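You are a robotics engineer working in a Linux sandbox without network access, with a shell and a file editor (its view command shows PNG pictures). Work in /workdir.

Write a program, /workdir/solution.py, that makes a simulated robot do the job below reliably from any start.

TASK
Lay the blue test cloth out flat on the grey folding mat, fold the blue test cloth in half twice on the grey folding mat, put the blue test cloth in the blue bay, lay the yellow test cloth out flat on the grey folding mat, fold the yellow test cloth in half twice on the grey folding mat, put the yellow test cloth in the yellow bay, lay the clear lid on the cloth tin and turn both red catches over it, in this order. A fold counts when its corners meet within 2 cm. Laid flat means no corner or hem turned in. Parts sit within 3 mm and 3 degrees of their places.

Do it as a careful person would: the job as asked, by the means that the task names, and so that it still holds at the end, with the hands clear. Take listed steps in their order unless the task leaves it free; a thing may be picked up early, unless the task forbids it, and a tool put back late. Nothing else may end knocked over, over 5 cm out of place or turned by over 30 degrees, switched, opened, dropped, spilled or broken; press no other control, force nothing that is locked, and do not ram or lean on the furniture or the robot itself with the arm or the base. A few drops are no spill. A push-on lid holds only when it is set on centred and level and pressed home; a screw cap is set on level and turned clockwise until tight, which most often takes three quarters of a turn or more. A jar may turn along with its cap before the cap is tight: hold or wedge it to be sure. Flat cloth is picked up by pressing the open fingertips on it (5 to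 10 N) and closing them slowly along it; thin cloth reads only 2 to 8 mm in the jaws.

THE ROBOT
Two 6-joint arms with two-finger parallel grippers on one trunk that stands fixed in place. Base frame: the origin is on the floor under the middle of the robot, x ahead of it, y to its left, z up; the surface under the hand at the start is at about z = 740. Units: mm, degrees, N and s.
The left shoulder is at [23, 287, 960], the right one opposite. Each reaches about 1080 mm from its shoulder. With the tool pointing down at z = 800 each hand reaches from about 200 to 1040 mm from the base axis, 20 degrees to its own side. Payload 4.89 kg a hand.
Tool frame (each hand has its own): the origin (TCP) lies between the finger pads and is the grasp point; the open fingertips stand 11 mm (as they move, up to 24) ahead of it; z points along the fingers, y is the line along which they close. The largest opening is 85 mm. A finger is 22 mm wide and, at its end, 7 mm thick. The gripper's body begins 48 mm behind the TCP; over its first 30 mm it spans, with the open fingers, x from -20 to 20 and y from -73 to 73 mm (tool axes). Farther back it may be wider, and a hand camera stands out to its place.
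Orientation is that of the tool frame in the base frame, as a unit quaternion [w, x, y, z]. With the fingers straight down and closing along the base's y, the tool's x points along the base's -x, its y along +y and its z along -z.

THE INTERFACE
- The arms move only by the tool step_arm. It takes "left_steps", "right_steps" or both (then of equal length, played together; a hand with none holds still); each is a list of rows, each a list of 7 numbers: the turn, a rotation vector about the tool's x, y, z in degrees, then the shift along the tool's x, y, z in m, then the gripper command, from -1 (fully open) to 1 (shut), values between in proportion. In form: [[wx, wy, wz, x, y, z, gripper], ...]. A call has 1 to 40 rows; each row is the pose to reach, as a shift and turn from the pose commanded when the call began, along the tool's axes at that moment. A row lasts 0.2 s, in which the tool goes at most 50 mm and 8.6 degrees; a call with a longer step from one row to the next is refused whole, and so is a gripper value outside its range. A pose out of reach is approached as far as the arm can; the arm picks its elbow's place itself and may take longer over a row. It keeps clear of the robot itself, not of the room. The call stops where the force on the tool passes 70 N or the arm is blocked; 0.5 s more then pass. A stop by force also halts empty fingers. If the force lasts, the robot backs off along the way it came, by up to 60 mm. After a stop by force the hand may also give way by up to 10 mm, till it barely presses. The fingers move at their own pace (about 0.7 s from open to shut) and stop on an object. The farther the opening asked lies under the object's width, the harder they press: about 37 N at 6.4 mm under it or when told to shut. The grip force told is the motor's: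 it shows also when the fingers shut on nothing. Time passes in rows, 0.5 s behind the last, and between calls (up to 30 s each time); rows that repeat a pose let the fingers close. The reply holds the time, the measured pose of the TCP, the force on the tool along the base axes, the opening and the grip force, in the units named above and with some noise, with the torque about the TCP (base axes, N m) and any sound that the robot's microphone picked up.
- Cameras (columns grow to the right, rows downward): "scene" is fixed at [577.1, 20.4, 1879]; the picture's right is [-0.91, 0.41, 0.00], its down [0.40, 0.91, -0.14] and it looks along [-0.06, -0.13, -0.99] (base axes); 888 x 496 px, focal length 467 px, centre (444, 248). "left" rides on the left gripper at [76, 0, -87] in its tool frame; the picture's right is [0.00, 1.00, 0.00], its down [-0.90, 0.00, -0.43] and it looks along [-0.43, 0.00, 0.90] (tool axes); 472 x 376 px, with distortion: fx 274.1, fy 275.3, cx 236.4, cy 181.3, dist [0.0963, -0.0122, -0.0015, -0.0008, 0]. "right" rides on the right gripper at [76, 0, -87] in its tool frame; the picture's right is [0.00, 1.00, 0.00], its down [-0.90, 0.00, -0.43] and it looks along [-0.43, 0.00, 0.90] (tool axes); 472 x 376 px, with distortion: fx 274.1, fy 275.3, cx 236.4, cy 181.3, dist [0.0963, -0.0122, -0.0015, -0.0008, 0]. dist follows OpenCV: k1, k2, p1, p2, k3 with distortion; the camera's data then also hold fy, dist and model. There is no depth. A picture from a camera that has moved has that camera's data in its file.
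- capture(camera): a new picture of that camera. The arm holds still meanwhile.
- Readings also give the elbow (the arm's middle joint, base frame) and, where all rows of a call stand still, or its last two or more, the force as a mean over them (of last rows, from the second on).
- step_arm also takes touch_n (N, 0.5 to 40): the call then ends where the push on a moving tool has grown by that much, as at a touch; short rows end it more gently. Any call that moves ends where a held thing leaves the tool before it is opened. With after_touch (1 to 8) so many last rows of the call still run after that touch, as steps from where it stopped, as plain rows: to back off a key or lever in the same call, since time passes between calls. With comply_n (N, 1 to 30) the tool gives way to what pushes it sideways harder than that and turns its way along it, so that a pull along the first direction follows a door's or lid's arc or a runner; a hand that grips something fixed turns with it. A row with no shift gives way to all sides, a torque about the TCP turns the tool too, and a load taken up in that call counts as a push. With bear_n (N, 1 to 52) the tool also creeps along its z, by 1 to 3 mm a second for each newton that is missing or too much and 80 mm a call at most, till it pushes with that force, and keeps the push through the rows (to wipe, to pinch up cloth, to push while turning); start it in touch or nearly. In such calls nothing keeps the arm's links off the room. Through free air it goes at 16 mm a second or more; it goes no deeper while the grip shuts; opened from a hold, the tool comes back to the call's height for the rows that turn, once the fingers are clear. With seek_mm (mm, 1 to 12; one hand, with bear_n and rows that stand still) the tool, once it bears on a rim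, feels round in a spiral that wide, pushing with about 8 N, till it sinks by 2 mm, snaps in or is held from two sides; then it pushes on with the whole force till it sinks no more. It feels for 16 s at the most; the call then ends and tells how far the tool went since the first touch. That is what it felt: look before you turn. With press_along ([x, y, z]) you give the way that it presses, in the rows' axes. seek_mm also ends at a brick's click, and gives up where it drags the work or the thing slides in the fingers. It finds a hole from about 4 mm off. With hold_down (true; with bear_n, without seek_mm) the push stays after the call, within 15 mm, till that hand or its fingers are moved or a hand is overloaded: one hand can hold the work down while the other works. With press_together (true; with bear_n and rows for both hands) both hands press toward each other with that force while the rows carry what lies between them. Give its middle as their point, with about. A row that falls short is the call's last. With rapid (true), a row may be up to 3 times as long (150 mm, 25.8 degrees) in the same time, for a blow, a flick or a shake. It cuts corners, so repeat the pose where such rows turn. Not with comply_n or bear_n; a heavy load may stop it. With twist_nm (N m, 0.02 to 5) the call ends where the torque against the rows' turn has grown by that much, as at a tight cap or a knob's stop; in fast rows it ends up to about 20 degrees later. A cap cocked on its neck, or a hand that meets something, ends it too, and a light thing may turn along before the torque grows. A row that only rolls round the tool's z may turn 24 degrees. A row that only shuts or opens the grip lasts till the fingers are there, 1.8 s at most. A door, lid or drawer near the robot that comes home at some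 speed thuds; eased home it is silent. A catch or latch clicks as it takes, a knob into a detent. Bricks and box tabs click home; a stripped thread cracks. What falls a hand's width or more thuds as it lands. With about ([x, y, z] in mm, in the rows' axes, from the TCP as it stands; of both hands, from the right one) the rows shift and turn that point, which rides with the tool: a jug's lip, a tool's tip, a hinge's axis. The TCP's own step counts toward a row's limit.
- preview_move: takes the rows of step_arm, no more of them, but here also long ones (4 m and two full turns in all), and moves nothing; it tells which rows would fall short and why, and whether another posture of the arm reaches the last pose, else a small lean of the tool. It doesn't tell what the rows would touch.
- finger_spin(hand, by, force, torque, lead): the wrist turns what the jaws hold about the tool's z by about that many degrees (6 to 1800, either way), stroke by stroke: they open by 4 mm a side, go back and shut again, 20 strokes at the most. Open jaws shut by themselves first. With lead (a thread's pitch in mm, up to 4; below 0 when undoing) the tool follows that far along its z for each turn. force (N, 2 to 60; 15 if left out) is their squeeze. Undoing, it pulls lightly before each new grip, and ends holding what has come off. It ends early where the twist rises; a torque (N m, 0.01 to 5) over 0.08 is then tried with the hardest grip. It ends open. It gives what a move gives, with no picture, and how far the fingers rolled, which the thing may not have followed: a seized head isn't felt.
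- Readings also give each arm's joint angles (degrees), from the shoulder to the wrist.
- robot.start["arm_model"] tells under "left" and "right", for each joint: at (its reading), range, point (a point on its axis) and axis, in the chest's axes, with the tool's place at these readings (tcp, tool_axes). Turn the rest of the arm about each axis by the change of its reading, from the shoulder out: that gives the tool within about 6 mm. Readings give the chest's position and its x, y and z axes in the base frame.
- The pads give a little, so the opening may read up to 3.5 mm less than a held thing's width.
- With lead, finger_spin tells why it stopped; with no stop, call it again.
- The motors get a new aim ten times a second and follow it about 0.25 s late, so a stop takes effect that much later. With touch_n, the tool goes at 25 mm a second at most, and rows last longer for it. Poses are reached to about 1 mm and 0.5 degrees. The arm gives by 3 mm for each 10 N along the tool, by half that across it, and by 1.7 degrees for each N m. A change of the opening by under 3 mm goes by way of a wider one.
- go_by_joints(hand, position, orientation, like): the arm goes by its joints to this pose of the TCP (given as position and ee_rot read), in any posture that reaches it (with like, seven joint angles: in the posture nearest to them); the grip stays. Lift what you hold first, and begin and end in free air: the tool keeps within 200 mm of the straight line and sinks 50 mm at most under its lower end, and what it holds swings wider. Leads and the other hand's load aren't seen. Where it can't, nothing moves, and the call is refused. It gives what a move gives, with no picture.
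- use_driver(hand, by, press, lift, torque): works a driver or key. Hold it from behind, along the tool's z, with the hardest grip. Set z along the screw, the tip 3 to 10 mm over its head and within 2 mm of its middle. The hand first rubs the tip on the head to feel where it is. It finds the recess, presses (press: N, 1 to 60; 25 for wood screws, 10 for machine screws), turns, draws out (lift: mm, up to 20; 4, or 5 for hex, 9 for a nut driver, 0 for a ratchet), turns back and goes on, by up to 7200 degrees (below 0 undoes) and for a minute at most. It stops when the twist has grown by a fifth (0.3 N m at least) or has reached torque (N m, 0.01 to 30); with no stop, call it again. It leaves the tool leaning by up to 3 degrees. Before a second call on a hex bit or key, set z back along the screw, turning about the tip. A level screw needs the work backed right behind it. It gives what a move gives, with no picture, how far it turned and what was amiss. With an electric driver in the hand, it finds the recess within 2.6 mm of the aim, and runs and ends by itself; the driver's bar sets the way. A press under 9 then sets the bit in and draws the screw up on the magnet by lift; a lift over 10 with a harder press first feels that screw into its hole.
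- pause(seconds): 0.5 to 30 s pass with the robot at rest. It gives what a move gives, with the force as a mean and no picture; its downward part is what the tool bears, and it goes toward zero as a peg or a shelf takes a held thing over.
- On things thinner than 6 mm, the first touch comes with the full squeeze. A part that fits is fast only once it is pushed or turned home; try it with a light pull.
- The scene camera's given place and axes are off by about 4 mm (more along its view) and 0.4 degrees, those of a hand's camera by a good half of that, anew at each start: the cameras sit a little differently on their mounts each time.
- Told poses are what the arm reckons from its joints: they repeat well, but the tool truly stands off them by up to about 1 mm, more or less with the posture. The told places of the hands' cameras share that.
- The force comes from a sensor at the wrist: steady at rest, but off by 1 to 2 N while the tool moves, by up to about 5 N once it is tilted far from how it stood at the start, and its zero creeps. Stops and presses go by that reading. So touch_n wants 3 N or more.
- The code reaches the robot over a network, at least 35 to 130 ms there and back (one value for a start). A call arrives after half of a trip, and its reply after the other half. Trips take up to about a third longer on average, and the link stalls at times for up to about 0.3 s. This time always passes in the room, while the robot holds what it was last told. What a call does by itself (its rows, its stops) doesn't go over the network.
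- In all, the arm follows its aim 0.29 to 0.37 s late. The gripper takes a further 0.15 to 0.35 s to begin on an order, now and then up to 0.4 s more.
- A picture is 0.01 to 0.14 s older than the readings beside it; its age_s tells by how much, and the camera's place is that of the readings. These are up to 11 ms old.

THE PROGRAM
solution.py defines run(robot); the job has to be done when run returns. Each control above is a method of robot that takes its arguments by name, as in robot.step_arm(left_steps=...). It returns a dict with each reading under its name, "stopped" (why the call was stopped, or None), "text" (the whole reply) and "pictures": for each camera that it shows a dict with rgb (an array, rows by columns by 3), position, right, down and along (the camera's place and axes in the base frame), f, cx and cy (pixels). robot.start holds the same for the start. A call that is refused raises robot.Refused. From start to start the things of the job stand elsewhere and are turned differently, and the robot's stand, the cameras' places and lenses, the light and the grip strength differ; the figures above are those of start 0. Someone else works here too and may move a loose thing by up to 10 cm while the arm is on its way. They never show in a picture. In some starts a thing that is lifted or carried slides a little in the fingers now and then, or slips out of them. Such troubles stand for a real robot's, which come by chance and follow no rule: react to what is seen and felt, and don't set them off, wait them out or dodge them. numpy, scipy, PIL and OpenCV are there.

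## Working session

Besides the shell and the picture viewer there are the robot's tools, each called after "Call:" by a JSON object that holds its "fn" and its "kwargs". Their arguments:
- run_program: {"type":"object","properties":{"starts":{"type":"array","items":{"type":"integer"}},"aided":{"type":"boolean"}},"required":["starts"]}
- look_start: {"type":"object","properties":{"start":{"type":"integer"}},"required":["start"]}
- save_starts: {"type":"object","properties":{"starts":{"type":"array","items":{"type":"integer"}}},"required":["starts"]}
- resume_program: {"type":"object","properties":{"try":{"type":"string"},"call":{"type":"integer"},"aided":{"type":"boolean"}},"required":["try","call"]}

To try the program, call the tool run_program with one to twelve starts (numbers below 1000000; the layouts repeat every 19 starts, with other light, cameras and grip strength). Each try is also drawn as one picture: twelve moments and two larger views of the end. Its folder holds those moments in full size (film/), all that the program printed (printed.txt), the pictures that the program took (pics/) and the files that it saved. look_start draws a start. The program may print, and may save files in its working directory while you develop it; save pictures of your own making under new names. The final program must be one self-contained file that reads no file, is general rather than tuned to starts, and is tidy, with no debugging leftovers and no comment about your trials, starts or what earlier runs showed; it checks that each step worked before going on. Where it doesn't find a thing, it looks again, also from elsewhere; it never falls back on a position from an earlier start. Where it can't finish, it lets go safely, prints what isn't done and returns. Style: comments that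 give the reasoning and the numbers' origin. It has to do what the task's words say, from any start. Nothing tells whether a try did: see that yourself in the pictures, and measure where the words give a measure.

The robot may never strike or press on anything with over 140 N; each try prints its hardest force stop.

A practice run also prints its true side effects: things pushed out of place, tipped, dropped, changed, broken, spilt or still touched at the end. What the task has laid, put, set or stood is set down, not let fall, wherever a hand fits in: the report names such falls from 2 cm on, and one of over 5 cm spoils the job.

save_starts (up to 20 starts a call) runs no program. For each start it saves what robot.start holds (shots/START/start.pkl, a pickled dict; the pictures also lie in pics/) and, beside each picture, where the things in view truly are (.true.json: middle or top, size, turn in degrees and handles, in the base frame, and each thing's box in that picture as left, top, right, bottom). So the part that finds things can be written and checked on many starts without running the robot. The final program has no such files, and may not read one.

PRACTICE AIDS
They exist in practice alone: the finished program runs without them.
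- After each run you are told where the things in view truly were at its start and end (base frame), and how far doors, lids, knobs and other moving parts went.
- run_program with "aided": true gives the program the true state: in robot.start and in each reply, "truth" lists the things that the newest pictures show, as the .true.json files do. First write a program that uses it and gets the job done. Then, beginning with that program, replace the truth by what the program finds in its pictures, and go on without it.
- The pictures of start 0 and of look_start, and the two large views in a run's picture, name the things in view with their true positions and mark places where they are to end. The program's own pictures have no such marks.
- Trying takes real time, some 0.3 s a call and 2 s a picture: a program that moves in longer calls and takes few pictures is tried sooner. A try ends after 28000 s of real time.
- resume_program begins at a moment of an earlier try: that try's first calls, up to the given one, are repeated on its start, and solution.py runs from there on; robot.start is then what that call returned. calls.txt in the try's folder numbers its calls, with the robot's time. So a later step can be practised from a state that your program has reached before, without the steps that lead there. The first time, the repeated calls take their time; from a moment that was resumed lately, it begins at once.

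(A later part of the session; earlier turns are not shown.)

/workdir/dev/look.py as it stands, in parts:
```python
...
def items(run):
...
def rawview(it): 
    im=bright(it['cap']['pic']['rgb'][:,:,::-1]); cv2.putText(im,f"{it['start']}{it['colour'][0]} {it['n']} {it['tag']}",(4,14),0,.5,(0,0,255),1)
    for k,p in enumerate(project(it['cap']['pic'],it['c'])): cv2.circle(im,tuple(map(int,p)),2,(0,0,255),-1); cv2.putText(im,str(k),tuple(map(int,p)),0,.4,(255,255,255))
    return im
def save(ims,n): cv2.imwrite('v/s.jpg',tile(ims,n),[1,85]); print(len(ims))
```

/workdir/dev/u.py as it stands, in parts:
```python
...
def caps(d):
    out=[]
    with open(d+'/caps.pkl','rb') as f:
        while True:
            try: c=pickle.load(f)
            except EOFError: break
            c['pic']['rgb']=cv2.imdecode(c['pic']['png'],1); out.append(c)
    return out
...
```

```bash
cd /workdir/dev; cat p2_see.py; cat p3_bench.py
```

```text
# Sizes and heights of the things, in mm, as measured in the hand cameras' pictures and by touch.
MAT_SIZE = (366, 476)
RIM_SIZE, RIM_Z = (350, 170), 744.0          # the grey rim under the lid's plate; it sinks into the tin
HANDLE = (60, 18)
SEATED_HANDLE_Z = 802.0                      # the handle's mid-height with the lid on the tin
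KNOB_SPAN, KNOB_Z = 384.0, 804.0
KNOB_OFFSET = 3.0                            # a knob's middle lies off its pivot, toward its tongue


class Plan:
    """A picture redrawn as seen from above on the level plane z: columns run along x, rows along y."""

    def __init__(self, picture, centre, half, z=MAT_Z, mm=1.0, grey=(1.0, 1.0, 1.0)):
        self.origin, self.mm = np.asarray(centre[:2], float) - half, mm
        x, y = np.meshgrid(*[self.origin[i] + np.arange(0, 2 * half[i], mm) for i in (0, 1)])
        pixels = picture.project(np.stack([x, y, np.full_like(x, z)], -1)).astype(np.float32)
        height, width = picture.rgb.shape[:2]
        self.seen = np.all((pixels >= 1) & (pixels <= (width - 2, height - 2)), -1)
        # A hand camera's open fingers fill the lower corners of its picture and its palm the lower rim.
        across, low = np.moveaxis((pixels - picture.matrix[:2, 2]) / picture.matrix[0, 0], -1, 0)
        self.seen &= (low < 0.62) & ((np.abs(across) < 0.32) | (low < 0.10 + 0.65 * np.maximum(0, np.abs(across) - 0.47)))
        rgb = cv2.GaussianBlur(picture.rgb.astype(np.float32), (0, 0), 0.6) * (np.mean(grey) / np.float32(grey))
        self.rgb = cv2.remap(rgb.astype(np.float32), pixels[..., 0], pixels[..., 1], cv2.INTER_LINEAR)
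        self.xy = np.stack([x, y], -1)
        # Log ratios against green do not change with shade; the offset calms the noise in the dark.
        logs = np.log(self.rgb + 6)
        self.red, self.blue = logs[..., 0] - logs[..., 1], logs[..., 2] - logs[..., 1]
        self.light = logs.mean(-1)

    def places(self, pixels):
        return self.origin + np.asarray(pixels, float) * self.mm

    def sample(self, image, places):
        pixels = (np.asarray(places, float) - self.origin) / self.mm
        return ndimage.map_coordinates(image.astype(np.float32), [pixels[..., 1], pixels[..., 0]], order=1)

    def dark_lines(self, width):
        """How much darker each place is than what lies on both sides of it, within that many mm."""
        light = np.where(self.seen, self.light, 0).astype(np.float32)
        return cv2.morphologyEx(light, cv2.MORPH_BLACKHAT, disc(width / self.mm)) * self.seen

    def cloth_colour(self, colour):
        """About 1 on that cloth and 0 or less on mat and wood.

        Against grey, (red, blue) is (-0.3, 0.35) on the blue cloth, (0.16, -0.75) on the yellow one
        and (0.2, -0.33) on wood.
        """
        if colour == "blue":
            return (self.blue - self.red) / 0.7
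        return (-self.blue - 1.5 * self.red) / 0.5


def blobs(mask, least):
    """The connected parts of a mask with at least that many pixels, largest first."""
    count, labels, stats, _ = cv2.connectedComponentsWithStats(mask.astype(np.uint8))
    order = sorted(range(1, count), key=lambda i: -stats[i, cv2.CC_STAT_AREA])
    return [labels == i for i in order if stats[i, cv2.CC_STAT_AREA] >= least]


def disc(size):
    return cv2.getStructuringElement(cv2.MORPH_ELLIPSE, (int(size) | 1,) * 2)


def tidy(mask, close, open_):
    mask = cv2.morphologyEx(mask.astype(np.uint8), cv2.MORPH_OPEN, disc(open_))
    return ndimage.binary_fill_holes(cv2.morphologyEx(mask, cv2.MORPH_CLOSE, disc(close)))


def cross(a, b):
    return a[..., 0] * b[..., 1] - a[..., 1] * b[..., 0]


class Box:
    """A level rectangle: its centre, the heading of its length, and its length and width."""

    def __init__(self, centre, yaw, size):
        self.centre, self.yaw, self.size = np.asarray(centre, float), float(yaw), np.asarray(size, float)

    def normals(self, sides):
        return way(self.yaw + 90 * sides).T

    def corners(self):
        return cv2.boxPoints((tuple(self.centre), tuple(self.size), self.yaw)).astype(float)

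    def outside(self, places):
        """How far places lie beyond the sides; below 0 inside."""
        return (np.abs((places - self.centre) @ turn(UP, self.yaw)[:2, :2]) - self.size / 2).max(-1)

    def misfit(self, places, sides):
        return ((places - self.centre) * self.normals(sides)).sum(1) - self.size[sides % 2] / 2

    def trace(self, plan, image, reach, least, order):
        """Places within `reach` of the sides where the image (order 0) or its outward slope (order 1) peaks."""
        sides = np.repeat(np.arange(4), 30)
        normals = self.normals(sides)
        along = np.tile(np.linspace(-0.46, 0.46, 30), 4) * self.size[1 - sides % 2]
        feet = self.centre + normals * self.size[sides % 2, None] / 2 + self.normals(sides + 1) * along[:, None]
        lines = feet[:, None] + normals[:, None] * np.arange(-reach, reach, 0.25)[:, None]
        profiles = ndimage.gaussian_filter1d(plan.sample(image, lines), 6, axis=1, order=order) * 4 ** order
        good = (profiles.max(1) > least) & (plan.sample(plan.seen, lines).min(1) > 0.9)
        return lines[np.arange(len(lines)), profiles.argmax(1)][good], sides[good]

    def fitted(self, places, sides):
        """The rectangle that fits the traced places best, and how many of each side's agree with it.

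        A camera's scale may be off by a percent or two, so the size may give that much.
        """
        def box(values):
            return Box(values[:2], values[2], self.size * (1 + values[3] / 100))

        best = box(optimize.least_squares(lambda v: np.r_[box(v).misfit(places, sides), v[3]],
                                          [*self.centre, self.yaw, 0], loss="soft_l1").x)
        return best, np.bincount(sides[np.abs(best.misfit(places, sides)) < 3], minlength=4)


def best_box(plan, image, size, rings, yaws):
    """Where a pattern of nested rectangles (growth in mm, weight) matches a plan's image best."""
    half = int(np.hypot(*size) / 2 / plan.mm) + 6
    best = -np.inf, None
    for yaw in yaws:
        pattern = np.zeros((2 * half + 1,) * 2, np.float32)
        for growth, weight in rings:
            ring = Box((half, half), yaw, (np.asarray(size) + growth) / plan.mm).corners()
            cv2.polylines(pattern, [np.int32(ring * 16)], True, weight, shift=4)
        score = cv2.filter2D(image.astype(np.float32), -1, pattern / np.abs(pattern).sum(), borderType=cv2.BORDER_CONSTANT)
        _, most, _, pixel = cv2.minMaxLoc(score)
        if most > best[0]:
            best = most, Box(plan.places(pixel), yaw, size)
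    return best[1]


def mat_edges(picture, mat):
    """Places on the mat's edges near this guess: outward, grey gives way to wood there."""
    plan = Plan(picture, mat.centre, mat.size / 2 + 40)
    return mat.trace(plan, plan.red - plan.blue, 12, 0.02, 1)


def find_mat(picture):
    plan = Plan(picture, picture.position, vec(480, 480), mm=3)
    # Clipping keeps the strong colours of the cloths and the tin's frames from outweighing the wood.
    wood = plan.red - plan.blue
    wood = np.clip(wood - np.median(wood[plan.seen]), -0.5, 0.5) * plan.seen
    guess = best_box(plan, wood, MAT_SIZE, ((8, 1), (-8, -1)), np.arange(-6, 6.1, 1.5))
    mat, support = guess.fitted(*mat_edges(picture, guess))
    return mat if np.sort(support)[1] >= 12 else None


def find_lid(picture, centre, half):
    """The lid on the table, by its rim: the clear plate hardly shows, and the handle may shine like the mat."""
    plan = Plan(picture, centre, half, z=RIM_Z, mm=2)
    lines = cv2.GaussianBlur(np.minimum(plan.dark_lines(14), 0.2), (0, 0), 1.2)
    guess = best_box(plan, lines, RIM_SIZE, ((0, 2), (-24, -1), (24, -1)), np.arange(-90, 90, 2.0))
    plan = Plan(picture, guess.centre, vec(220, 220), z=RIM_Z)
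    lid, support = guess.fitted(*guess.trace(plan, plan.dark_lines(14), 8, 0.03, 0))
    return lid if np.sort(support)[1] >= 10 and support.sum() >= 60 else None


def block(plan, picture, mask, z, height):
    """Centre, heading, length and width of the upright block at mid-height z that has this silhouette."""
    places = plan.xy[mask]
    centre = places.mean(0)
    # Seen from the side, the block's height smears the silhouette along the line of sight.
    smear = (centre - picture.position[:2]) / (picture.position[2] - z) * height
    spreads, axes = np.linalg.eigh(np.cov(places.T) - np.outer(smear, smear) / 12)
    return Box(centre, wrap(heading(axes[:, 1]), 180), np.sqrt(12 * np.abs(spreads[::-1])))


class Catch:
    """A catch as its knob shows it. Open, the tongue points to the mat; `sense` is the way that it turns to shut."""

    def __init__(self, knob, sense, tin_yaw):
        self.sense = sense
        self.angle = wrap(sense * (knob.yaw - tin_yaw - 90) - 45, 180) + 45
        self.pivot = knob.centre - KNOB_OFFSET * way(tin_yaw + 90 + sense * self.angle)


def find_catches(picture, grey):
    """The front and the back catch, or None."""
    plan = Plan(picture, picture.position, vec(420, 420), z=KNOB_Z, grey=grey)
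    # Against grey the knobs have a red ratio near 1; wood and yellow stay under 0.3.
    knobs = [block(plan, picture, mask, KNOB_Z, 16) for mask in blobs((plan.red > 0.5) & plan.seen, 120)[:4]]
    for front in knobs:
        for back in knobs:
            span = back.centre - front.centre
            if span[0] > 0 and abs(norm(span) - KNOB_SPAN) < 15:
                return Catch(front, -1, heading(span)), Catch(back, 1, heading(span))
    return None


def find_handles(picture):
    """Black bars of the size of the lid's handle, placed as if the lid lay on the tin."""
    plan = Plan(picture, picture.position[:2] - vec(0, 160), vec(300, 230), z=SEATED_HANDLE_Z, mm=1.0)
    bars = [block(plan, picture, mask, SEATED_HANDLE_Z, 26) for mask in blobs(tidy(plan.dark_lines(45) > 0.5, 9, 3), 500)]
    return [bar for bar in bars if 45 < bar.size[0] < 72 and bar.size[1] < 36]


def locate_handle(first, second):
    """The middle of the handle in space and its heading, from two pictures; None if they show none."""
    for one in find_handles(first):
        for two in find_handles(second):
            rays = [at(bar.centre, SEATED_HANDLE_Z) - seen.position for bar, seen in ((one, first), (two, second))]
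            lengths = np.linalg.lstsq(np.c_[rays[0], -rays[1]], second.position - first.position, rcond=None)[0]
            ends = [seen.position + length * ray for seen, length, ray in zip((first, second), lengths, rays)]
            if norm(ends[0] - ends[1]) < 5 and 752 < ends[0][2] < 845:
                return (ends[0] + ends[1]) / 2, one.yaw + wrap(two.yaw - one.yaw, 180) / 2
    return None


class Corner:
    """A jutting point of an outline: its tip, the way into the cloth, its angle and its two straight edges."""

    def __init__(self, index, tip, inward, angle, edges):
        self.index, self.tip, self.inward, self.angle, self.edges = index, tip, inward, angle, edges


class Outline:
    """The rim of a cloth as seen from above, counterclockwise, a point every 2 mm."""

    def __init__(self, plan, mask):
        pixels = max(cv2.findContours(mask.astype(np.uint8), cv2.RETR_EXTERNAL, cv2.CHAIN_APPROX_NONE)[0], key=len)[:, 0]
        points = ndimage.gaussian_filter1d(plan.places(pixels), 2.0, axis=0, mode="wrap")
        if cross(points, np.roll(points, -1, 0)).sum() < 0:
            points = points[::-1]
        ring = np.vstack([points, points[:1]])
        along = np.r_[0, np.cumsum(np.linalg.norm(np.diff(ring, axis=0), axis=1))]
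        self.points = np.stack([np.interp(np.arange(0, along[-1], 2.0), along, ring[:, i]) for i in (0, 1)], -1)
        self.area = mask.sum() * plan.mm ** 2
        self.centre = plan.xy[mask].mean(0)
        self.whole = bool(plan.seen[ndimage.binary_dilation(mask, iterations=3)].all()
                          and not (mask[[0, -1]].any() or mask[:, [0, -1]].any()))
        self.corners = self.find_corners()

    def arc(self, first, last):
        return self.points[np.arange(first, last + np.sign(last - first), np.sign(last - first)) % len(self.points)]

    def depth(self, place):
        """How far a place lies inside the rim."""
        return cv2.pointPolygonTest(self.points.astype(np.float32), tuple(map(float, place)), True)

    def nearest(self, place):
        return int(np.argmin(np.linalg.norm(self.points - place, axis=1)))

    def quad(self):
        """The corners of the four straight sides that fit the rim: near left, near right, far right, far left."""
        centre, _, yaw = cv2.minAreaRect(self.points.astype(np.float32))
        lines = []
        for side in range(4):
            outward = way(wrap(yaw, 90) + 90 + 90 * side)
            out, along = (self.points - centre) @ outward, (self.points - centre) @ left_of(outward)
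            chosen = (out > 0.6 * out.max()) & (np.abs(along) < 0.8 * np.abs(along).max())
            slope, offset = np.polyfit(along[chosen], out[chosen], 1) if chosen.sum() > 5 else (0, out.max())
            lines.append((outward - np.clip(slope, -0.5, 0.5) * left_of(outward), offset))
        return np.array([centre + np.linalg.solve(*zip(lines[i], lines[(i + 1) % 4])) for i in range(4)])

    def flaws(self):
        """The quad's side lengths, how far the rim strays from each side, and how much of each corner is missing."""
        quad = self.quad()
        ahead = np.roll(quad, -1, 0)
        strays = [max(abs(self.depth(start + share * (end - start))) for share in np.linspace(0.1, 0.9, 25)) for start, end in zip(quad, ahead)]
        return np.linalg.norm(ahead - quad, axis=1), np.array(strays), np.array([-self.depth(corner) for corner in quad])

    def angles(self, span):
        ahead, behind = (np.roll(self.points, -k, 0) - self.points for k in (span, -span))
        return np.degrees(np.arctan2(cross(ahead, behind), (ahead * behind).sum(1))) % 360

    def straight(self, index, sense):
        """How far the rim runs from a corner, one way, before it bends by more than 3 mm."""
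        length = 0.0
        for count in range(8, len(self.points) // 2, 2):
            arc = self.arc(index + 3 * sense, index + count * sense)
            if np.abs(cross(arc - arc[0], unit(arc[-1] - arc[0]))).max() > 3 + 0.015 * count:
                break
            length = norm(arc[-1] - self.points[index])
        return length

    def find_corners(self):
        sharp = 0.6 * self.angles(8) + 0.4 * self.angles(16)
        corners = []
        for index in np.flatnonzero((sharp == ndimage.minimum_filter1d(sharp, 21, mode="wrap")) & (sharp < 150)):
            ways = [unit(np.diff(self.arc(index + 3 * s, index + 15 * s)[[0, -1]], axis=0)[0]) for s in (1, -1)]
            angle = (heading(ways[1]) - heading(ways[0])) % 360
            corners.append(Corner(index, self.points[index], way(heading(ways[0]) + angle / 2), angle,
                                  [self.straight(index, s) for s in (1, -1)]))
        return corners


def find_cloth(plan, colour, allowed=True):
    """The outline of the largest patch of that colour, or None."""
    found = blobs(tidy((plan.cloth_colour(colour) > 0.45) & plan.seen & allowed, 9, 3), 5000 / plan.mm ** 2)
    return Outline(plan, found[0]) if found else None


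# The side wall stands 158 mm from the tin's middle and the right forearm's end 165 mm to that side of
# an upright tool, so over the tin the fingertips lean toward the wall, which swings the arm away from it.
TIN_LEAN = 9.0
LID_GRIP_Z = 774.0          # the TCP for a lid on the mat: the fingertips then stay 3 mm over its plate
WALL_Z = 787.0              # the top of the tin's walls
LID_HIGH_Z = LID_GRIP_Z + 80   # the rim then passes 10 mm over the knobs
SEAT_RISE = 39.5            # from the mat to the lid's seat; caught on a wall it stands 3 to 8 mm higher


def lid_axes(hand, yaw):
    """The tool's axes for holding a lid whose length has this heading."""
    return down(yaw) if hand == "left" else down(yaw - 90, way(yaw - 90) * TIN_LEAN)


class Bench:
    """The mat, the tin, its lid and its catches."""

    def __init__(self, arms):
        self.arms = arms
        self.mat = None
        self.grey = None
        self.tin = None

    def parked(self, hand):
        """Beside the mat, where the hand casts no shadow on it and clears the cabinet and the wall."""
        return at(self.mat + (vec(-120, 340) if hand == "left" else vec(-60, -280)), 1020), down(), None

    def survey(self):
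        """Find the mat, and on its edges the error of the right camera's mount (about 2 mm and 0.2 degrees)."""
        arms = self.arms
        for spot in ((500, -120), (620, -120), (400, -120), (500, 30), (500, -250)):
            mat = find_mat(arms.view("right", eye(at(spot, MAT_Z), 460), left=(vec(460, 330, 1080), down(), 85)))
            if mat:
                break
        else:
            raise Trouble("the mat is not in sight")
        # A mount's error turns with the hand and grows with its height, while the mat stays put.
        views = []
        for offset, height, yaw, lean in (((0, 0), 460, 0, -10), ((0, -40), 460, -90, -5), ((0, -160), 300, -90, TIN_LEAN)):
            picture = arms.view("right", eye(at(mat.centre + offset, MAT_Z), height, yaw, lean))
            places, sides = mat_edges(picture, mat)
            views.append((picture, picture.project(np.c_[places, np.full(len(places), MAT_Z)]), sides))

        def misfits(values):
            box, mount = Box(values[:2], values[2], np.add(MAT_SIZE, values[3])), values[4:]
            edges = [box.misfit(Picture(seen.data, mount).on_plane(pixels, MAT_Z), sides) for seen, pixels, sides in views if len(sides)]
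            return np.r_[np.concatenate(edges), values[3] / 1.5, mount[:3] / 1.5, mount[3:] / 0.15]

        values = optimize.least_squares(misfits, np.r_[mat.centre, mat.yaw, np.zeros(7)], loss="soft_l1").x
        self.mat, arms.mount["right"] = values[:2], values[4:]
        plan = Plan(views[0][0], self.mat - vec(0, 80), vec(160, 140), mm=4)
        self.grey = np.median(plan.rgb[plan.seen], 0)

    def see_tin(self):
        """The tin, its catches and the picture. The tin is loose, so it is looked at before each use."""
        for offset in ((45, -360), (130, -360), (-40, -360), (45, -260)):
            picture = self.arms.view("right", eye(at(self.mat + offset, 790), 300, -90, TIN_LEAN))
            catches = find_catches(picture, self.grey)
            if catches:
                front, back = (catch.pivot for catch in catches)
                self.tin = Box((front + back) / 2, heading(back - front), (358, 184))
                return self.tin, catches, picture
        raise Trouble("the tin is not in sight")

    def see_lid(self, hand, first=None):
        """Look for the lid where it was, then beside the mat and on it."""
        spots = [self.mat + offset for offset in ((60, 320), (200, 330), (-40, 280), (0, 100), (0, -80))]
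        for spot in ([] if first is None else [first]) + spots[0 if hand == "left" else 3:]:
            lid = find_lid(self.arms.view(hand, eye(at(spot, MAT_Z), 420)), spot, vec(330, 330))
            if lid:
                return lid
        raise Trouble("the lid is not in sight")

    def grip_handle(self, hand, place, yaw):
        """Grip the handle that has this heading, with the TCP at this place.

        The left hand takes it across. The right hand takes it by its ends, since then it can lean while
        the lid stays level.
        """
        arms = self.arms
        width = HANDLE[1] if hand == "left" else HANDLE[0]
        arms.go(hand, place + 32 * UP, lid_axes(hand, yaw), min(85, width + 40))
        arms.go(hand, place, step=5, touch_n=5)
        if arms.pos(hand)[2] < place[2] + 4:
            arms.go(hand, gap=0)
            if abs(arms.gap(hand) - width) < 4:
                return True
        self.let_go(hand)
        return False

    def take_lid(self, hand, lid):
        """Pick the lid from the table, after a last look in case it was moved."""
        for _ in range(6):
            yaw = wrap(lid.yaw, 180)
            pose = eye(at(lid.centre, RIM_Z), 300, *((yaw, 0) if hand == "left" else (yaw - 90, TIN_LEAN)))
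            seen = find_lid(self.arms.view(hand, pose), lid.centre, vec(280, 280)) or self.see_lid(hand, lid.centre)
            moved, lid = norm(seen.centre - lid.centre) > 15, seen
            if not moved and self.grip_handle(hand, at(lid.centre, LID_GRIP_Z), yaw + wrap(lid.yaw - yaw, 180)):
                return
        raise Trouble("the lid's handle could not be gripped")

    def set_down(self, hand, place):
        """Lower the held lid until it is borne, which is expected with the TCP at this place."""
        if self.arms.go(hand, place + 12 * UP, step=20):
            self.arms.go(hand, place - 8 * UP, step=2.5, touch_n=5)

    def let_go(self, hand):
        self.arms.move({hand: [(None, None, 85), (self.arms.pos(hand) + 70 * UP, None, None, 25)]})

    def shift_lid(self, lid, goal):
        """The left hand lays the lid at the goal, lengthwise ahead. It carries it low, in case it slips."""
        arms = self.arms
        for _ in range(4):
            self.take_lid("left", lid)
            carry = LID_GRIP_Z + 18
            # It turns where its corners, 201 mm out, miss both the cabinet and the heaps.
            turning = at(self.mat + vec(-10, 220), carry)
            if arms.move({"left": [(at(arms.pos("left"), carry), None, None, 10), (turning, None, None, 30),
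                                   (None, down()), (at(goal, carry), None, None, 30)]}):
                self.set_down("left", at(goal, LID_GRIP_Z))
            self.let_go("left")
            lid = self.see_lid("left", goal)
            if norm(lid.centre - goal) < 20 and abs(wrap(lid.yaw, 180)) < 10:
                return lid
        raise Trouble("the lid could not be moved")

    def clear_mat(self):
        """Move the lid aside if it lies on the mat."""
        self.arms.go("right", *self.parked("right"))
        lid = self.see_lid("left")
        if lid.corners()[:, 1].min() < self.mat[1] + MAT_SIZE[1] / 2 - 3:
            self.shift_lid(lid, self.mat + vec(5, 365))
        self.arms.go("left", *self.parked("left"))

    def seat_lid(self, tin):
        """Put the lid in corner first, since its rim has only 1 mm of play.

        The tilted lid dips one corner well inside the walls and slides into the tin's corner. As it is
        levelled, the walls guide the rim like the blades of scissors, and the loose tin gives a little.
        """
        arms = self.arms
        seat = at(tin.centre, LID_GRIP_Z + SEAT_RISE)
        frame = turn(UP, tin.yaw)
        corner = frame @ vec(-178, 90, WALL_Z - seat[2])

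        def pose(shift, pitch, roll, step=None):
            tilt = turn(frame[:, 1], -pitch) @ turn(frame[:, 0], -roll)
            return seat + corner + frame @ shift - tilt @ corner, tilt @ lid_axes("right", tin.yaw), None, step

        # The far end must still miss its knob, 9 mm off. Sideways, a second try allows for a slide in the fingers.
        for spare in (5, 11):
            inside, home = vec(4.5, -spare, 1.5), vec(-2.5, spare - 2, 1.5)
            if arms.move({"right": [pose(inside + 12 * UP, 2, 3, 20), (), pose(inside, 2, 3, 4), (), pose(home, 2, 3, 3),
                                    pose(home, 2, 1.5), pose(home, 2, 0), pose(home, 1.3, 0), pose(home, 0.6, 0), pose(home, 0, 0)]}):
                arms.move({"right": [pose(home - vec(-1.5, 1, 9), 0, 0, 2)]}, touch_n=5)
            if abs(arms.gap("right") - HANDLE[0]) > 4:
                return False
            if arms.pos("right")[2] < seat[2] + 1.9:
                return True
            arms.go("right", arms.pos("right") + 14 * UP)
        self.set_down("right", seat)
        return False

    def retrieve_lid(self, goal):
        """Bring back to the mat a lid that slipped out or lies askew on the tin, at whatever height and tilt."""
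        arms = self.arms
        for offset in ((45, -280), (45, -360), (20, -120), (45, -280), (45, -200)):
            found = locate_handle(*(arms.view("right", eye(at(self.mat + offset + vec(x, 0), 790), 340, -90, TIN_LEAN)) for x in (-70, 70)))
            # On the mat the handle's middle is at z = 763; 3 mm more spare the fingertips a tilted plate.
            if found and self.grip_handle("right", found[0] + (LID_GRIP_Z - 760) * UP, found[1]):
                high = max(LID_HIGH_Z, arms.pos("right")[2] + 25)
                if arms.move({"right": [(at(arms.pos("right"), high), None, None, 15), (at(goal, high), lid_axes("right", 0), None, 35)]}):
                    self.set_down("right", at(goal, LID_GRIP_Z + 3))
                    self.let_go("right")
                    break
                self.let_go("right")
        return self.see_lid("right", goal)

    def lay_lid(self):
        """Only the left hand reaches the lid and only the right one the tin, so it changes hands on the mat."""
        arms = self.arms
        meeting = self.mat + vec(10, 0)
        arms.go("right", *self.parked("right"))
        lid = self.shift_lid(self.see_lid("left"), meeting)
        arms.go("left", *self.parked("left"))
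        for _ in range(5):
            tin = self.see_tin()[0]
            self.take_lid("right", lid)
            low, beside = LID_GRIP_Z + 18, tin.centre + vec(0, 215)
            seated = arms.move({"right": [(at(arms.pos("right"), low), None, None, 10), (at(beside, low), lid_axes("right", tin.yaw), None, 30),
                                          (at(beside, LID_HIGH_Z), None, None, 25), (at(tin.centre, LID_HIGH_Z), None, None, 35)]}) and self.seat_lid(tin)
            self.let_go("right")
            if seated:
                tin, _, picture = self.see_tin()
                if any(norm(bar.centre - tin.centre) < 4.5 for bar in find_handles(picture)):
                    return
            lid = self.retrieve_lid(meeting)
        raise Trouble("the lid does not seat")

    def turn_catch(self, catch, tin):
        """Turn a knob in a loose fork, which does not drag the tin, until it clicks at its stop."""
        arms = self.arms

        def fork(z, angle, gap, step=None):
            return tips(at(catch.pivot, z), down(tin.yaw - 90 + catch.sense * angle, vec(0, -TIN_LEAN)), gap, step)

        clicked = False
        arms.move({"right": [fork(870, catch.angle, 26), fork(822, catch.angle, 26, 25)]})
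        if arms.move({"right": [fork(799, catch.angle, 26, 5)]}, touch_n=5):
            arms.move({"right": [fork(799, catch.angle, 12), ()]})
            # The knob lags the 12 mm fork by about 8 degrees.
            for angle in (97, 102, 106):
                arms.move({"right": [fork(799, angle, 12), ()]})
                clicked = "click" in arms.state["text"]
                if clicked:
                    break
            arms.move({"right": [fork(799, 92, 26), ()]})
        arms.go("right", arms.pos("right") + 70 * UP, step=25)
        return clicked

    def turn_catches(self):
        """A catch is shut when its knob is seen along the tin and it has clicked or been driven home twice."""
        sure = [0, 0]
        for _ in range(4):
            tin, catches, _ = self.see_tin()
            todo = [index for index, catch in enumerate(catches) if catch.angle < 78 or sure[index] < 2]
            if not todo:
                return
            for index in todo:
                sure[index] += 2 if self.turn_catch(catches[index], tin) else 1
        raise Trouble("a catch does not turn")
```

```bash
cd /workdir/dev; for f in d0.py f1.py d1.py z_log.py an.py t20.py r.sh mk.sh g1.py t18.py; do echo "=== $f"; cat $f; done; ls ..; ls ../runs 2>/dev/null | tail -5
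```

```text
=== d0.py

OPT = dict(inset=27, tilt=0, high=12, drag=42, inset2=60, extra=10, tilt2=52, step2=1, force2=7, side4=0, step4=1, force4=7, bite4=38, lean4=22)
def cloth(name): return TRUTH[name + ' test cloth']
def corners(name): return np.array(cloth(name)['own_corners'])
def tell(name, tag=''):
    if name + ' test cloth' in TRUTH: dbg('TRUE', tag, name, corners(name), str(cloth(name)['lies_open']), cloth(name)['top_z'])
=== f1.py
def run(robot):
    a = Arms(robot); b = Bench(a)
    rng = np.random.default_rng(int(abs(a.pos('right').sum() * 100) + 1000 * robot.start['pictures']['scene']['f']))
    pick = lambda *v: v[rng.integers(len(v))]
    b.survey(); b.see_tin(); b.clear_mat()
    for colour, off, sx in (('blue', (315, 140), -90), ('yellow', (340, -130), 90))[:1]:
        f = Folder(a, b, colour); f.random = rng
        o = f.find(b.mat + off)
        for it in range(6):
            tell(colour, f'it{it}')
            flat = f.is_flat(o)
            if not flat and o.area > 0.86 * CLOTH ** 2 and len(f.held) == 2:
                f.smooth(o); o = f.find(f.middle); tell(colour, 'smooth'); flat = f.is_flat(o)
            if flat or it == 5: break
            OPT.update(pick(dict(tilt=0, high=12), dict(tilt=-12, high=9)), inset=27)
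            pair = f.choose(o) if f.mat.outside(o.centre) < 0 else None
            if pair: f.spread(o, pair)
            else: f.fetch(o)
            o = f.find(f.middle)
        OPT.update(drag2=pick(15, 19), lean2=pick(24, 30), tilt2=pick(25, 35), out4=pick(2, 7), tilt4=pick(5, 18), high4=pick(80, 120))
        dbg('KW', *[f'{k}={v}' for k, v in OPT.items()])
        for k in range(2):
            ok = f.fold_once(o); o = f.find(f.middle); tell(colour, 'fold1'); dbg('QUAD', o.quad(), *o.flaws())
            if ok: break
        f.fold_again(o); o = f.find(f.middle); tell(colour, 'fold2'); dbg('QUAD', o.quad(), *o.flaws())
        tin = b.see_tin()[0]; bay = Box(tin.centre + sx * way(tin.yaw), tin.yaw, (174, 174))
        f.stow(o, bay)
        b.see_tin(); tell(colour, 'bay'); dbg('BAY', bay.centre, b.tin.centre - tin.centre)
=== d1.py
def setup(robot, colour='blue'):
    a = Arms(robot); b = Bench(a)
    a.look('scene')
    b.mat = np.array(TRUTH['grey folding mat']['top'][:2]); b.grey = (1, 1, 1)
    b.tin = Box(b.mat + vec(45, -360), 0, (358, 184))
    return a, b, Folder(a, b, colour)
=== z_log.py


# ---- development wrapper ----
import json as _json, time as _time, sys as _sys, traceback as _tb
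TRUTH = {}
_LOG = None
def dbg(*a):
    _LOG.write(' '.join(str(np.round(x, 1).tolist()) if isinstance(x, (np.ndarray, float, np.floating)) else str(x) for x in a) + '\n'); _LOG.flush()
class _Spy:
    def __init__(s, robot):
        s._r = robot; s.start = robot.start; s.Refused = robot.Refused; s.n = 0; s.t0 = _time.time(); s.pics = []
        s._truth(robot.start)
    def _truth(s, rep):
        t = rep.get('truth') or []
        t = t['things'] if isinstance(t, dict) else t
        for o in t: TRUTH[o['name']] = o
        return t
    def __getattr__(s, name):
        f = getattr(s._r, name)
        def call(**kw):
            rep = f(**kw); s.n += 1
            t = s._truth(rep)
            opt = {k: v for k, v in kw.items() if not k.endswith('_steps')}
            hs = [h for h in ('left', 'right') if h + '_steps' in kw]
            n = len(kw[hs[0] + '_steps']) if hs else ''
            line = f"[{s.n} {_time.time()-s.t0:.0f}s t={rep.get('time_s')}] {name} {n} {opt or ''}"
            for h in hs: line += f" {h[0]}:{rep[h+'_position']} F{rep[h+'_ft_force']} T{rep[h+'_ft_torque'][:2]} g{rep[h+'_finger_gap']}/{rep[h+'_gripper_force']}"
            if rep.get('stopped'): line += ' STOP ' + rep['stopped'][:70]
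            for l in rep.get('text', '').split('\n'):
                if l and not l.startswith(('left_', 'right_', 'time_s', 'chest', 'stops so', 'stopped in', 'left joints', 'right joints', 'truth')) and name != 'capture': line += ' | ' + l[:200]
            dbg(line)
            if name == 'capture':
                import pickle
                p = dict(rep['pictures'][kw['camera']]); p['png'] = cv2.imencode('.png', p.pop('rgb'))[1]
                with open('caps.pkl', 'ab') as fh:
                    pickle.dump(dict(n=s.n, camera=kw['camera'], pic=p, truth={o['name']: o for o in t}, state={k: v for k, v in rep.items() if k not in ('pictures', 'truth', 'text')}), fh)
            return rep
        return call
_run = run
def run(robot):
    global _LOG
    _LOG = open('log.txt', 'w')
    try:
        _run(_Spy(robot))
    except Exception:
        dbg(_tb.format_exc()); print('EXC', _tb.format_exc()[-200:])
=== an.py
import glob,re,ast,sys,numpy as np
from u import rundirs
def parse(l):
    c=np.array(ast.literal_eval(l[l.index('[['):l.index(']]')+2])); return c,float(l.split()[-2])
def pairs(c):
    best=min(([(0,1),(2,3)],[(0,3),(1,2)]),key=lambda p:sum(np.linalg.norm(c[a]-c[b]) for a,b in p))
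    best=sorted(best,key=lambda p:c[p[0],0])
    return '/'.join(f"{np.linalg.norm(c[a,:2]-c[b,:2]):.0f}:{np.linalg.norm(c[a]-c[b]):.0f}" for a,b in best)
def four(c):
    d=c[:,None]-c[None]; return f"{np.linalg.norm(d[...,:2],axis=-1).max():.0f}:{np.linalg.norm(d,axis=-1).max():.0f}"
if __name__=='__main__':
  keys=sys.argv[2:]
  for d in rundirs(sys.argv[1]):
    s=''; kw={}
    for l in open(d+'/log.txt'):
        w=l.split()
        if not w: continue
        if l.startswith('TRUE'):
            c,op=parse(l)
            if w[1]=='it0': s+='\n'+d.split('start')[1]+w[2][0]+' '
            elif w[1].startswith('it'): s+=f"{op*100:.0f} "; last=c
            elif w[1]=='smooth': s+=f"~{op*100:.0f} "; last=c
            elif w[1]=='fold1': s+=f"\n     z{[int(z-742) for z in last[:,2]]} F1 {pairs(c)} "
            elif w[1] in('fold2','bay'): s+=f"{w[1]} {four(c)} "
            if w[1]=='bay': s+=' '.join(k+'='+kw[k] for k in keys)
        elif l.startswith('KW'): kw=dict(x.split('=') for x in w[1:])
        elif l.startswith('CHOICE'):
            k=dict(x.split('=') for x in w[2:]); s+= 'B' if w[1]=='points' else w[1][0]+k['inset']+'t'+k['tilt']; s+='>'
        elif l.startswith('GRIP') and min(map(float,w[1:]))<=1: s+='!'
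        elif l.startswith('GRIP') and max(map(float,w[1:]))>5: s+='#'
        elif l.startswith('BEHIND'): s+=f"b{float(w[1]):.0f} "
        elif 'STOP' in l and 'touch_n' not in l: s+='(stop)' if 'limit' in l else '(slip)'
        elif 'out of reach' in l: s+='(reach)'
        elif 'Error' in l or 'Trouble' in l: s+=l.strip()[:80]
    print(s[1:] if s[:1]=='\n' else s)
=== t20.py
# usage: t20.py RUN tag [raw|half] [cols]
from look import *
from an import four, pairs
import sys
tags=sys.argv[2].split(','); mode=sys.argv[3] if len(sys.argv)>3 else 'raw'
ims=[]
for it in items(sys.argv[1]):
    if it['tag'] in tags:
        if mode=='raw': ims.append(cv2.resize(rawview(it),None,fx=.75,fy=.75,interpolation=cv2.INTER_AREA))
        else: ims.append(view(it,int(mode),int(mode)/170,pairs(it['c']) if it['tag']=='fold1' else four(it['c'])))
save(ims,int(sys.argv[4]) if len(sys.argv)>4 else 4)
=== r.sh
cd /workdir/dev; date; R=$(ls ../runs | tail -1); echo $R; grep -E "TRUE|Error|STOP|reach|GRIP|FELT|NOTE" ../runs/$R/log.txt | cut -c1-200; python3 raw.py ${R:0:3} "$@"
=== mk.sh
#!/bin/bash
cd /workdir/dev; cat "$@" z_log.py > ../solution.py; python3 -c "import ast;ast.parse(open('../solution.py').read())"; date
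=== g1.py
def run(robot):
    a, b, f = setup(robot)
    o = f.find(f.middle); q = o.quad(); tell('blue', 'fold1')
    M, N = (q[0] + q[3]) / 2, (q[1] + q[2]) / 2
    across = unit(M - N); along = -left_of(across)
    r = pinch(N, across).facing(90); r.lean = -across * 4
    l = pinch(M - 13 * across, across).facing(-90); l.lean = -across * 5
    grips = {'left': l, 'right': r}
    f.bear({'right': r}, 5)
    def shifted(d, lean, extra=0):
        r.start = r.end = N + d * across; r.lean = across * lean
        return r.pose(45, -r.press - extra, 5)
    a.move({'right': [shifted(16, -4), shifted(16, 0), shifted(15, 28, 1.5), ()]}, pressed=True); a.look('right'); tell('blue', 'drag')
    r.press += 1.5
    f.bear({'left': l}, 8)
    shares = [*np.linspace(1, 0, 10), 0, 0]
    a.play({h: [g.pose(45 * now, -g.press * min(1, 0.3 + now * 4))[:2] + (45 * then,) for now, then in zip(shares, shares[1:])] for h, g in grips.items()}, pressed=True)
    a.look('right'); tell('blue', 'shut')
    def pose(h, d, z, tilt=0, step=None):
        g = grips[h]
        return tips(at(g.end + d * along, MAT_Z + z), down(g.yaw, g.lean - along * tilt), 0, step)
    a.move({h: [pose(h, 0, 70, 0, 20), pose(h, 0, 140, 0, 20), ()] for h in HANDS}, pressed=True); a.look('right'); tell('blue', 'z140')
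    a.move({h: [pose(h, 92, 32, 10, 25), pose(h, 132, 14, 10, 18), ()] for h in HANDS}); tell('blue', 'laid')
    f.release(HANDS, 0 * along, 24)
    o = f.find(f.middle); tell('blue', 'fold2'); q = o.quad()
    rim, inward = q[2:].mean(0), left_of(unit(q[3] - q[2]))
    a.view('right', eye(at(rim, MAT_Z), 110, 90, 50))
    g = plough(rim, inward, 2.5, 26).facing(90)
    f.bear({'right': g}, 5); a.look('right')
    for gap in (26, 19, 11, 0):
        a.play({'right': [g.pose(gap, -g.press * min(1, 0.3 + gap / 12))[:3]] * 2}, pressed=True)
        a.look('right'); tell('blue', f'g{gap}')
    a.move({'right': [tips(at(g.end + 70 * inward, MAT_Z + 80), down(g.yaw), 0, 20), tips(at(g.end + 90 * inward, MAT_Z + 150), down(g.yaw), 0, 20), ()]}, pressed=True); a.look('right'); tell('blue', 'up')
    a.move({'right': [tips(at(g.end + 50 * inward, MAT_Z + 110), down(g.yaw), 0, 20), tips(at(g.end - 20 * inward, MAT_Z + 32), down(g.yaw, 20 * inward), 0, 25), tips(at(g.end - 50 * inward, MAT_Z + 14), down(g.yaw, 20 * inward), 0, 18)]})
    f.release(['right'], -0.3 * inward, 24)
    a.view('right', eye(at(o.centre - 50 * inward, MAT_Z), 220, 90, 25)); tell('blue', 'again')
=== t18.py
from look import *
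from an import four
ims=[]; cur={}
for i in items('041'):
    k=i['start']+i['colour'][0]
    if i['tag'].startswith(('it','smooth')): cur=dict(flat=i['c'])
    if i['tag']=='fold1': cur['f1']=i
    if i['tag']=='fold2': cur['f2']=i
    if i['tag']=='bay':
        f=cur['flat']; near=np.argsort(f[:,0])[:2]; far=np.argsort(f[:,0])[2:]
        Bn,Tn=near[np.argsort(-f[near,1])]; Bf,Tf=far[np.argsort(-f[far,1])]
        c=cur['f2']['c']
        if float(four(c).split(':')[0])>60: continue
        rel=lambda c:[(c[j]-np.r_[c[Bf,:2],742]).astype(int).tolist() for j in (Tf,Tn,Bn)]
        b=i['c']; R=np.array([[0,-1,0],[1,0,0],[0,0,1]])
        print(k,'f2',rel(c),'bay',rel(b@R))
        ims+= [view(cur['f2'],half=100,s=.75,label=four(c)),view(i,half=100,s=.75,label=four(b))]
save(ims,6)
dev
pics
runs
shots
solution.py
start0
050_start3
050_start4
050_start5
050_start7
050_start9
```

```bash
cd /workdir/dev; cat look.py u.py raw.py; python3 an.py 050 drag2 lean2 tilt2 out4 tilt4 high4; python3 - <<'E'
import pickle
d='../runs/050_start3/caps.pkl'
f=open(d,'rb'); L=[]
try:
    while True: L.append(pickle.load(f))
except EOFError: pass
print(L[-1]['truth'].get('blue test cloth'))
print(L[-1]['truth'].keys())
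E
```

```text
# usage: look.py RUN tagregex [half] [s] [cols] : the capture just before each TRUE line that matches
from u import *
from an import parse
import sys,re,os
def bright(im):
    im=im.astype(np.float32); return np.clip(255*(im/np.percentile(im,98))**0.8*0.85,0,255).astype(np.uint8).copy()
def items(run):
    for d in rundirs(run):
        cs={c['n']:c for c in caps(d)}; n=None; choice=''
        for l in open(d+'/log.txt'):
            m=re.match(r'\[(\d+) .*capture',l)
            if m: n=int(m.group(1))
            if l.startswith('CHOICE'): choice=l
            if l.startswith('TRUE') and n in cs:
                w=l.split(); c,op=parse(l)
                yield dict(start=d.split('start')[1],n=n,tag=w[1],colour=w[2],c=c,op=op,cap=cs[n],choice=choice,dir=d)
def view(it,half=170,s=1.2,label=''):
    return bright(clothview(it['cap'],it['colour'],half=half,s=s,label=f"{it['start']}{it['colour'][0]} {it['n']} {it['tag']} {it['op']} "+label))
def rawview(it): 
    im=bright(it['cap']['pic']['rgb'][:,:,::-1]); cv2.putText(im,f"{it['start']}{it['colour'][0]} {it['n']} {it['tag']}",(4,14),0,.5,(0,0,255),1)
    for k,p in enumerate(project(it['cap']['pic'],it['c'])): cv2.circle(im,tuple(map(int,p)),2,(0,0,255),-1); cv2.putText(im,str(k),tuple(map(int,p)),0,.4,(255,255,255))
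    return im
def save(ims,n): cv2.imwrite('v/s.jpg',tile(ims,n),[1,85]); print(len(ims))
import cv2,numpy as np,pickle,json
def project(p,P):
    P=np.asarray(P,float); d=P-np.asarray(p['position'])
    z=d@np.asarray(p['along']); x=d@np.asarray(p['right'])/z; y=d@np.asarray(p['down'])/z
    if 'dist' in p:
        k1,k2,p1,p2,k3=p['dist']; r2=np.minimum(x*x+y*y,3); g=1+k1*r2+k2*r2*r2+k3*r2**3
        x,y=x*g+2*p1*x*y+p2*(r2+2*x*x),y*g+p1*(r2+2*y*y)+2*p2*x*y
    u=p['cx']+p['f']*x; v=p['cy']+p.get('fy',p['f'])*y
    return np.stack([np.where(z>0,u,-1e4),np.where(z>0,v,-1e4)],-1)
def ortho(p,x0,x1,y0,y1,z,s=1.0,grid=0):
    xs=np.arange(x1,x0,-s); ys=np.arange(y1,y0,-s)
    X,Y=np.meshgrid(xs,ys,indexing='ij')
    uv=project(p,np.stack([X,Y,np.full_like(X,z,dtype=float)],-1)).astype(np.float32)
    im=cv2.remap(np.ascontiguousarray(p['rgb'][:,:,::-1]),uv[...,0],uv[...,1],cv2.INTER_CUBIC)
    if grid:
        for x in range(int(np.ceil(x0/grid))*grid,int(x1),grid):
            r=int((x1-x)/s); cv2.line(im,(0,r),(12,r),(0,0,255)); cv2.putText(im,str(x),(14,r+4),0,.4,(0,255,255))
            for y in range(int(np.ceil(y0/grid))*grid,int(y1),grid):
                c=int((y1-y)/s); cv2.circle(im,(c,r),1,(0,0,255),-1)
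        for y in range(int(np.ceil(y0/grid))*grid,int(y1),grid):
            c=int((y1-y)/s); cv2.line(im,(c,0),(c,12),(0,0,255)); cv2.putText(im,str(y),(c-12,24),0,.4,(0,255,255))
    return im
def loadpic(path):
    p=json.load(open(path[:-4]+'.json')); p['rgb']=cv2.imread(path)[:,:,::-1].copy(); return p
def tile(ims,n):
    h=max(i.shape[0] for i in ims); w=max(i.shape[1] for i in ims)
    ims=[cv2.copyMakeBorder(i,0,h-i.shape[0],0,w-i.shape[1],0) for i in ims]
    while len(ims)%n: ims.append(ims[0]*0)
    return np.vstack([np.hstack(ims[j:j+n]) for j in range(0,len(ims),n)])
import glob
def caps(d):
    out=[]
    with open(d+'/caps.pkl','rb') as f:
        while True:
            try: c=pickle.load(f)
            except EOFError: break
            c['pic']['rgb']=cv2.imdecode(c['pic']['png'],1); out.append(c)
    return out
def rundirs(pat): return sorted(glob.glob(f"/workdir/runs/{pat}"+("" if "start" in pat else "*")),key=lambda s:(s.split('/')[-1][:3],int(s.split('start')[-1].split('_')[0])))
def clothview(c,name=None,half=190,s=1.3,label='',z=745):
    ts=[t for n,t in c['truth'].items() if 'test cloth' in n and (name is None or name in n)]
    if not ts: return np.zeros((10,10,3),np.uint8)
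    t=min(ts,key=lambda t:t['centre'][0])
    x,y,_=t['centre']
    im=ortho(c['pic'],x-half,x+half,y-half,y+half,z,s)
    for k,o in enumerate(t['own_corners']):
        q=(int((y+half-o[1])/s),int((x+half-o[0])/s)); cv2.circle(im,q,2,(0,0,255),-1); cv2.putText(im,f'{k}:{int(o[2]-742)}',q,0,.4,(255,255,255))
    cv2.putText(im,label,(4,14),0,.5,(0,0,255),1)
    return im
import sys,os
from u import *
ims=[]; sel=[int(x) for x in sys.argv[2:]]; Z=float(os.environ.get('Z',1))
for d in rundirs(sys.argv[1]):
    for c in caps(d):
        if (sel and c['n'] not in sel) or (c['camera']=='scene' and not sel): continue
        im=c['pic']['rgb'][:,:,::-1].astype(np.float32); im=np.clip(255*(im/np.percentile(im,98))**0.75*0.85,0,255).astype(np.uint8).copy()
        if Z>1:
            h,w=im.shape[:2]; cy=int(os.environ.get('CY',200)); im=cv2.resize(im[cy-int(h/Z/2):cy+int(h/Z/2),int(w/2-w/Z/2):int(w/2+w/Z/2)],(w,h),interpolation=cv2.INTER_CUBIC)
        cv2.putText(im,str(c['n'])+c['camera'],(4,14),0,.5,(0,0,255),1); ims.append(im)
cv2.imwrite('v/s.jpg',tile(ims,3),[1,88])
0b 61 B>97 ~99 
     z[5, 2, 10, 12] F1 7:8/23:37 fold2 8:12 #bay 27:29 drag2=15 lean2=24 tilt2=25 out4=2 tilt4=18 high4=80
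2b 38 B>!37 B>49 B>57 B>95 ~98 
     z[1, 11, 1, 1] F1 12:12/6:6 fold2 15:16 bay 28:28 drag2=19 lean2=30 tilt2=25 out4=7 tilt4=18 high4=120
3b 36 B>70 B>90 ~88 q27t-12>97 ~100 
     z[14, 1, 4, 1] F1 4:10/6:6 fold2 29:29 !bay 23:23 drag2=15 lean2=30 tilt2=25 out4=7 tilt4=5 high4=80
4b 61 B>(slip)38 h27t-12>49 B>60 h27t0>65 (reach)(reach)
     z[6, 1, 1, 1] F1 234:234/94:94 (reach)
     z[6, 1, 1, 1] F1 234:234/94:94 (slip)!fold2 215:215 bay 227:227 drag2=19 lean2=30 tilt2=35 out4=2 tilt4=5 high4=80
5b 50 B>56 B>99 
     z[5, 10, 1, 10] F1 4:7/24:24 fold2 21:22 bay 12:12 drag2=15 lean2=30 tilt2=25 out4=7 tilt4=5 high4=80
7b 47 B>89 ~94 q27t0>96 ~100 
     z[1, 1, 1, 20] F1 9:10/5:16 !fold2 75:76 bay 70:76 drag2=15 lean2=30 tilt2=25 out4=7 tilt4=5 high4=120
9b 34 B>(slip)!35 B>51 h27t-12>97 ~98 
     z[1, 1, 1, 1] F1 7:7/4:5 fold2 13:13 bay 8:8 drag2=15 lean2=30 tilt2=25 out4=2 tilt4=18 high4=120
11b 56 B>92 ~98 q27t-12>94 ~100 
     z[3, 1, 4, 20] F1 3:10/16:17 #fold2 17:18 bay 19:21 drag2=19 lean2=30 tilt2=25 out4=7 tilt4=18 high4=80
14b 55 B>96 ~100 
     z[1, 1, 11, 11] F1 3:3/25:31 fold2 31:31 bay 16:19 drag2=15 lean2=30 tilt2=25 out4=7 tilt4=5 high4=120
15b 45 B>90 ~98 q27t0>100 
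     z[1, 1, 1, 7] F1 3:3/8:10 (slip)!fold2 67:68 bay 63:63 drag2=19 lean2=24 tilt2=35 out4=7 tilt4=5 high4=120
16b 48 B>66 B>92 ~95 q27t0>97 ~99 
     z[1, 9, 1, 8] F1 2:4/14:17 fold2 20:23 bay 26:30 drag2=19 lean2=30 tilt2=25 out4=2 tilt4=18 high4=120
18b 51 h27t0>66 B>!64 B>95 ~99 q27t-12>96 ~99 
     z[2, 1, 2, 12] F1 4:4/12:17 fold2 30:30 bay 38:40 drag2=19 lean2=24 tilt2=25 out4=2 tilt4=5 high4=120
{'name': 'blue test cloth', 'centre': [680.0, -257.0, 750.0], 'corners': [[735.0, -326.0, 750.0], [746.0, -193.0, 743.0], [608.0, -198.0, 748.0], [621.0, -330.0, 743.0]], 'top_z': 772.0, 'own_corners': [[739.0, -215.0, 743.0], [749.0, -196.0, 743.0], [746.0, -193.0, 743.0], [742.0, -205.0, 747.0]], 'lies_open': 0.25}
dict_keys(['blue test cloth', 'grey folding mat', 'blue bay', 'yellow test cloth', 'yellow bay', 'clear tin lid', 'cloth tin', 'front turn catch', 'back turn catch'])
```

```bash
cd /workdir/dev; python3 t20.py 050 borne,drag,z70,hang raw 8; python3 -c "
import cv2; im=cv2.imread('v/s.jpg'); print(im.shape)"
```

```text
48
(1692, 2832, 3)
```

```bash
cd /workdir/dev; cat > t21.py <<'E'
# usage: t21.py RUN tags starts [cols] [scale]
from look import *
from an import four, pairs
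import sys
tags=sys.argv[2].split(','); starts=sys.argv[3].split(',')
sc=float(sys.argv[5]) if len(sys.argv)>5 else .8
ims=[cv2.resize(rawview(it),None,fx=sc,fy=sc,interpolation=cv2.INTER_AREA) for it in items(sys.argv[1]) if it['tag'] in tags and (it['start'] in starts or it['start']+it['colour'][0] in starts or starts==['all'])]
save(ims,int(sys.argv[4]) if len(sys.argv)>4 else 4)
E
python3 t21.py 050 borne,drag,z70,hang 7,15,9,3,18 4 0.85
```

```text
20
```

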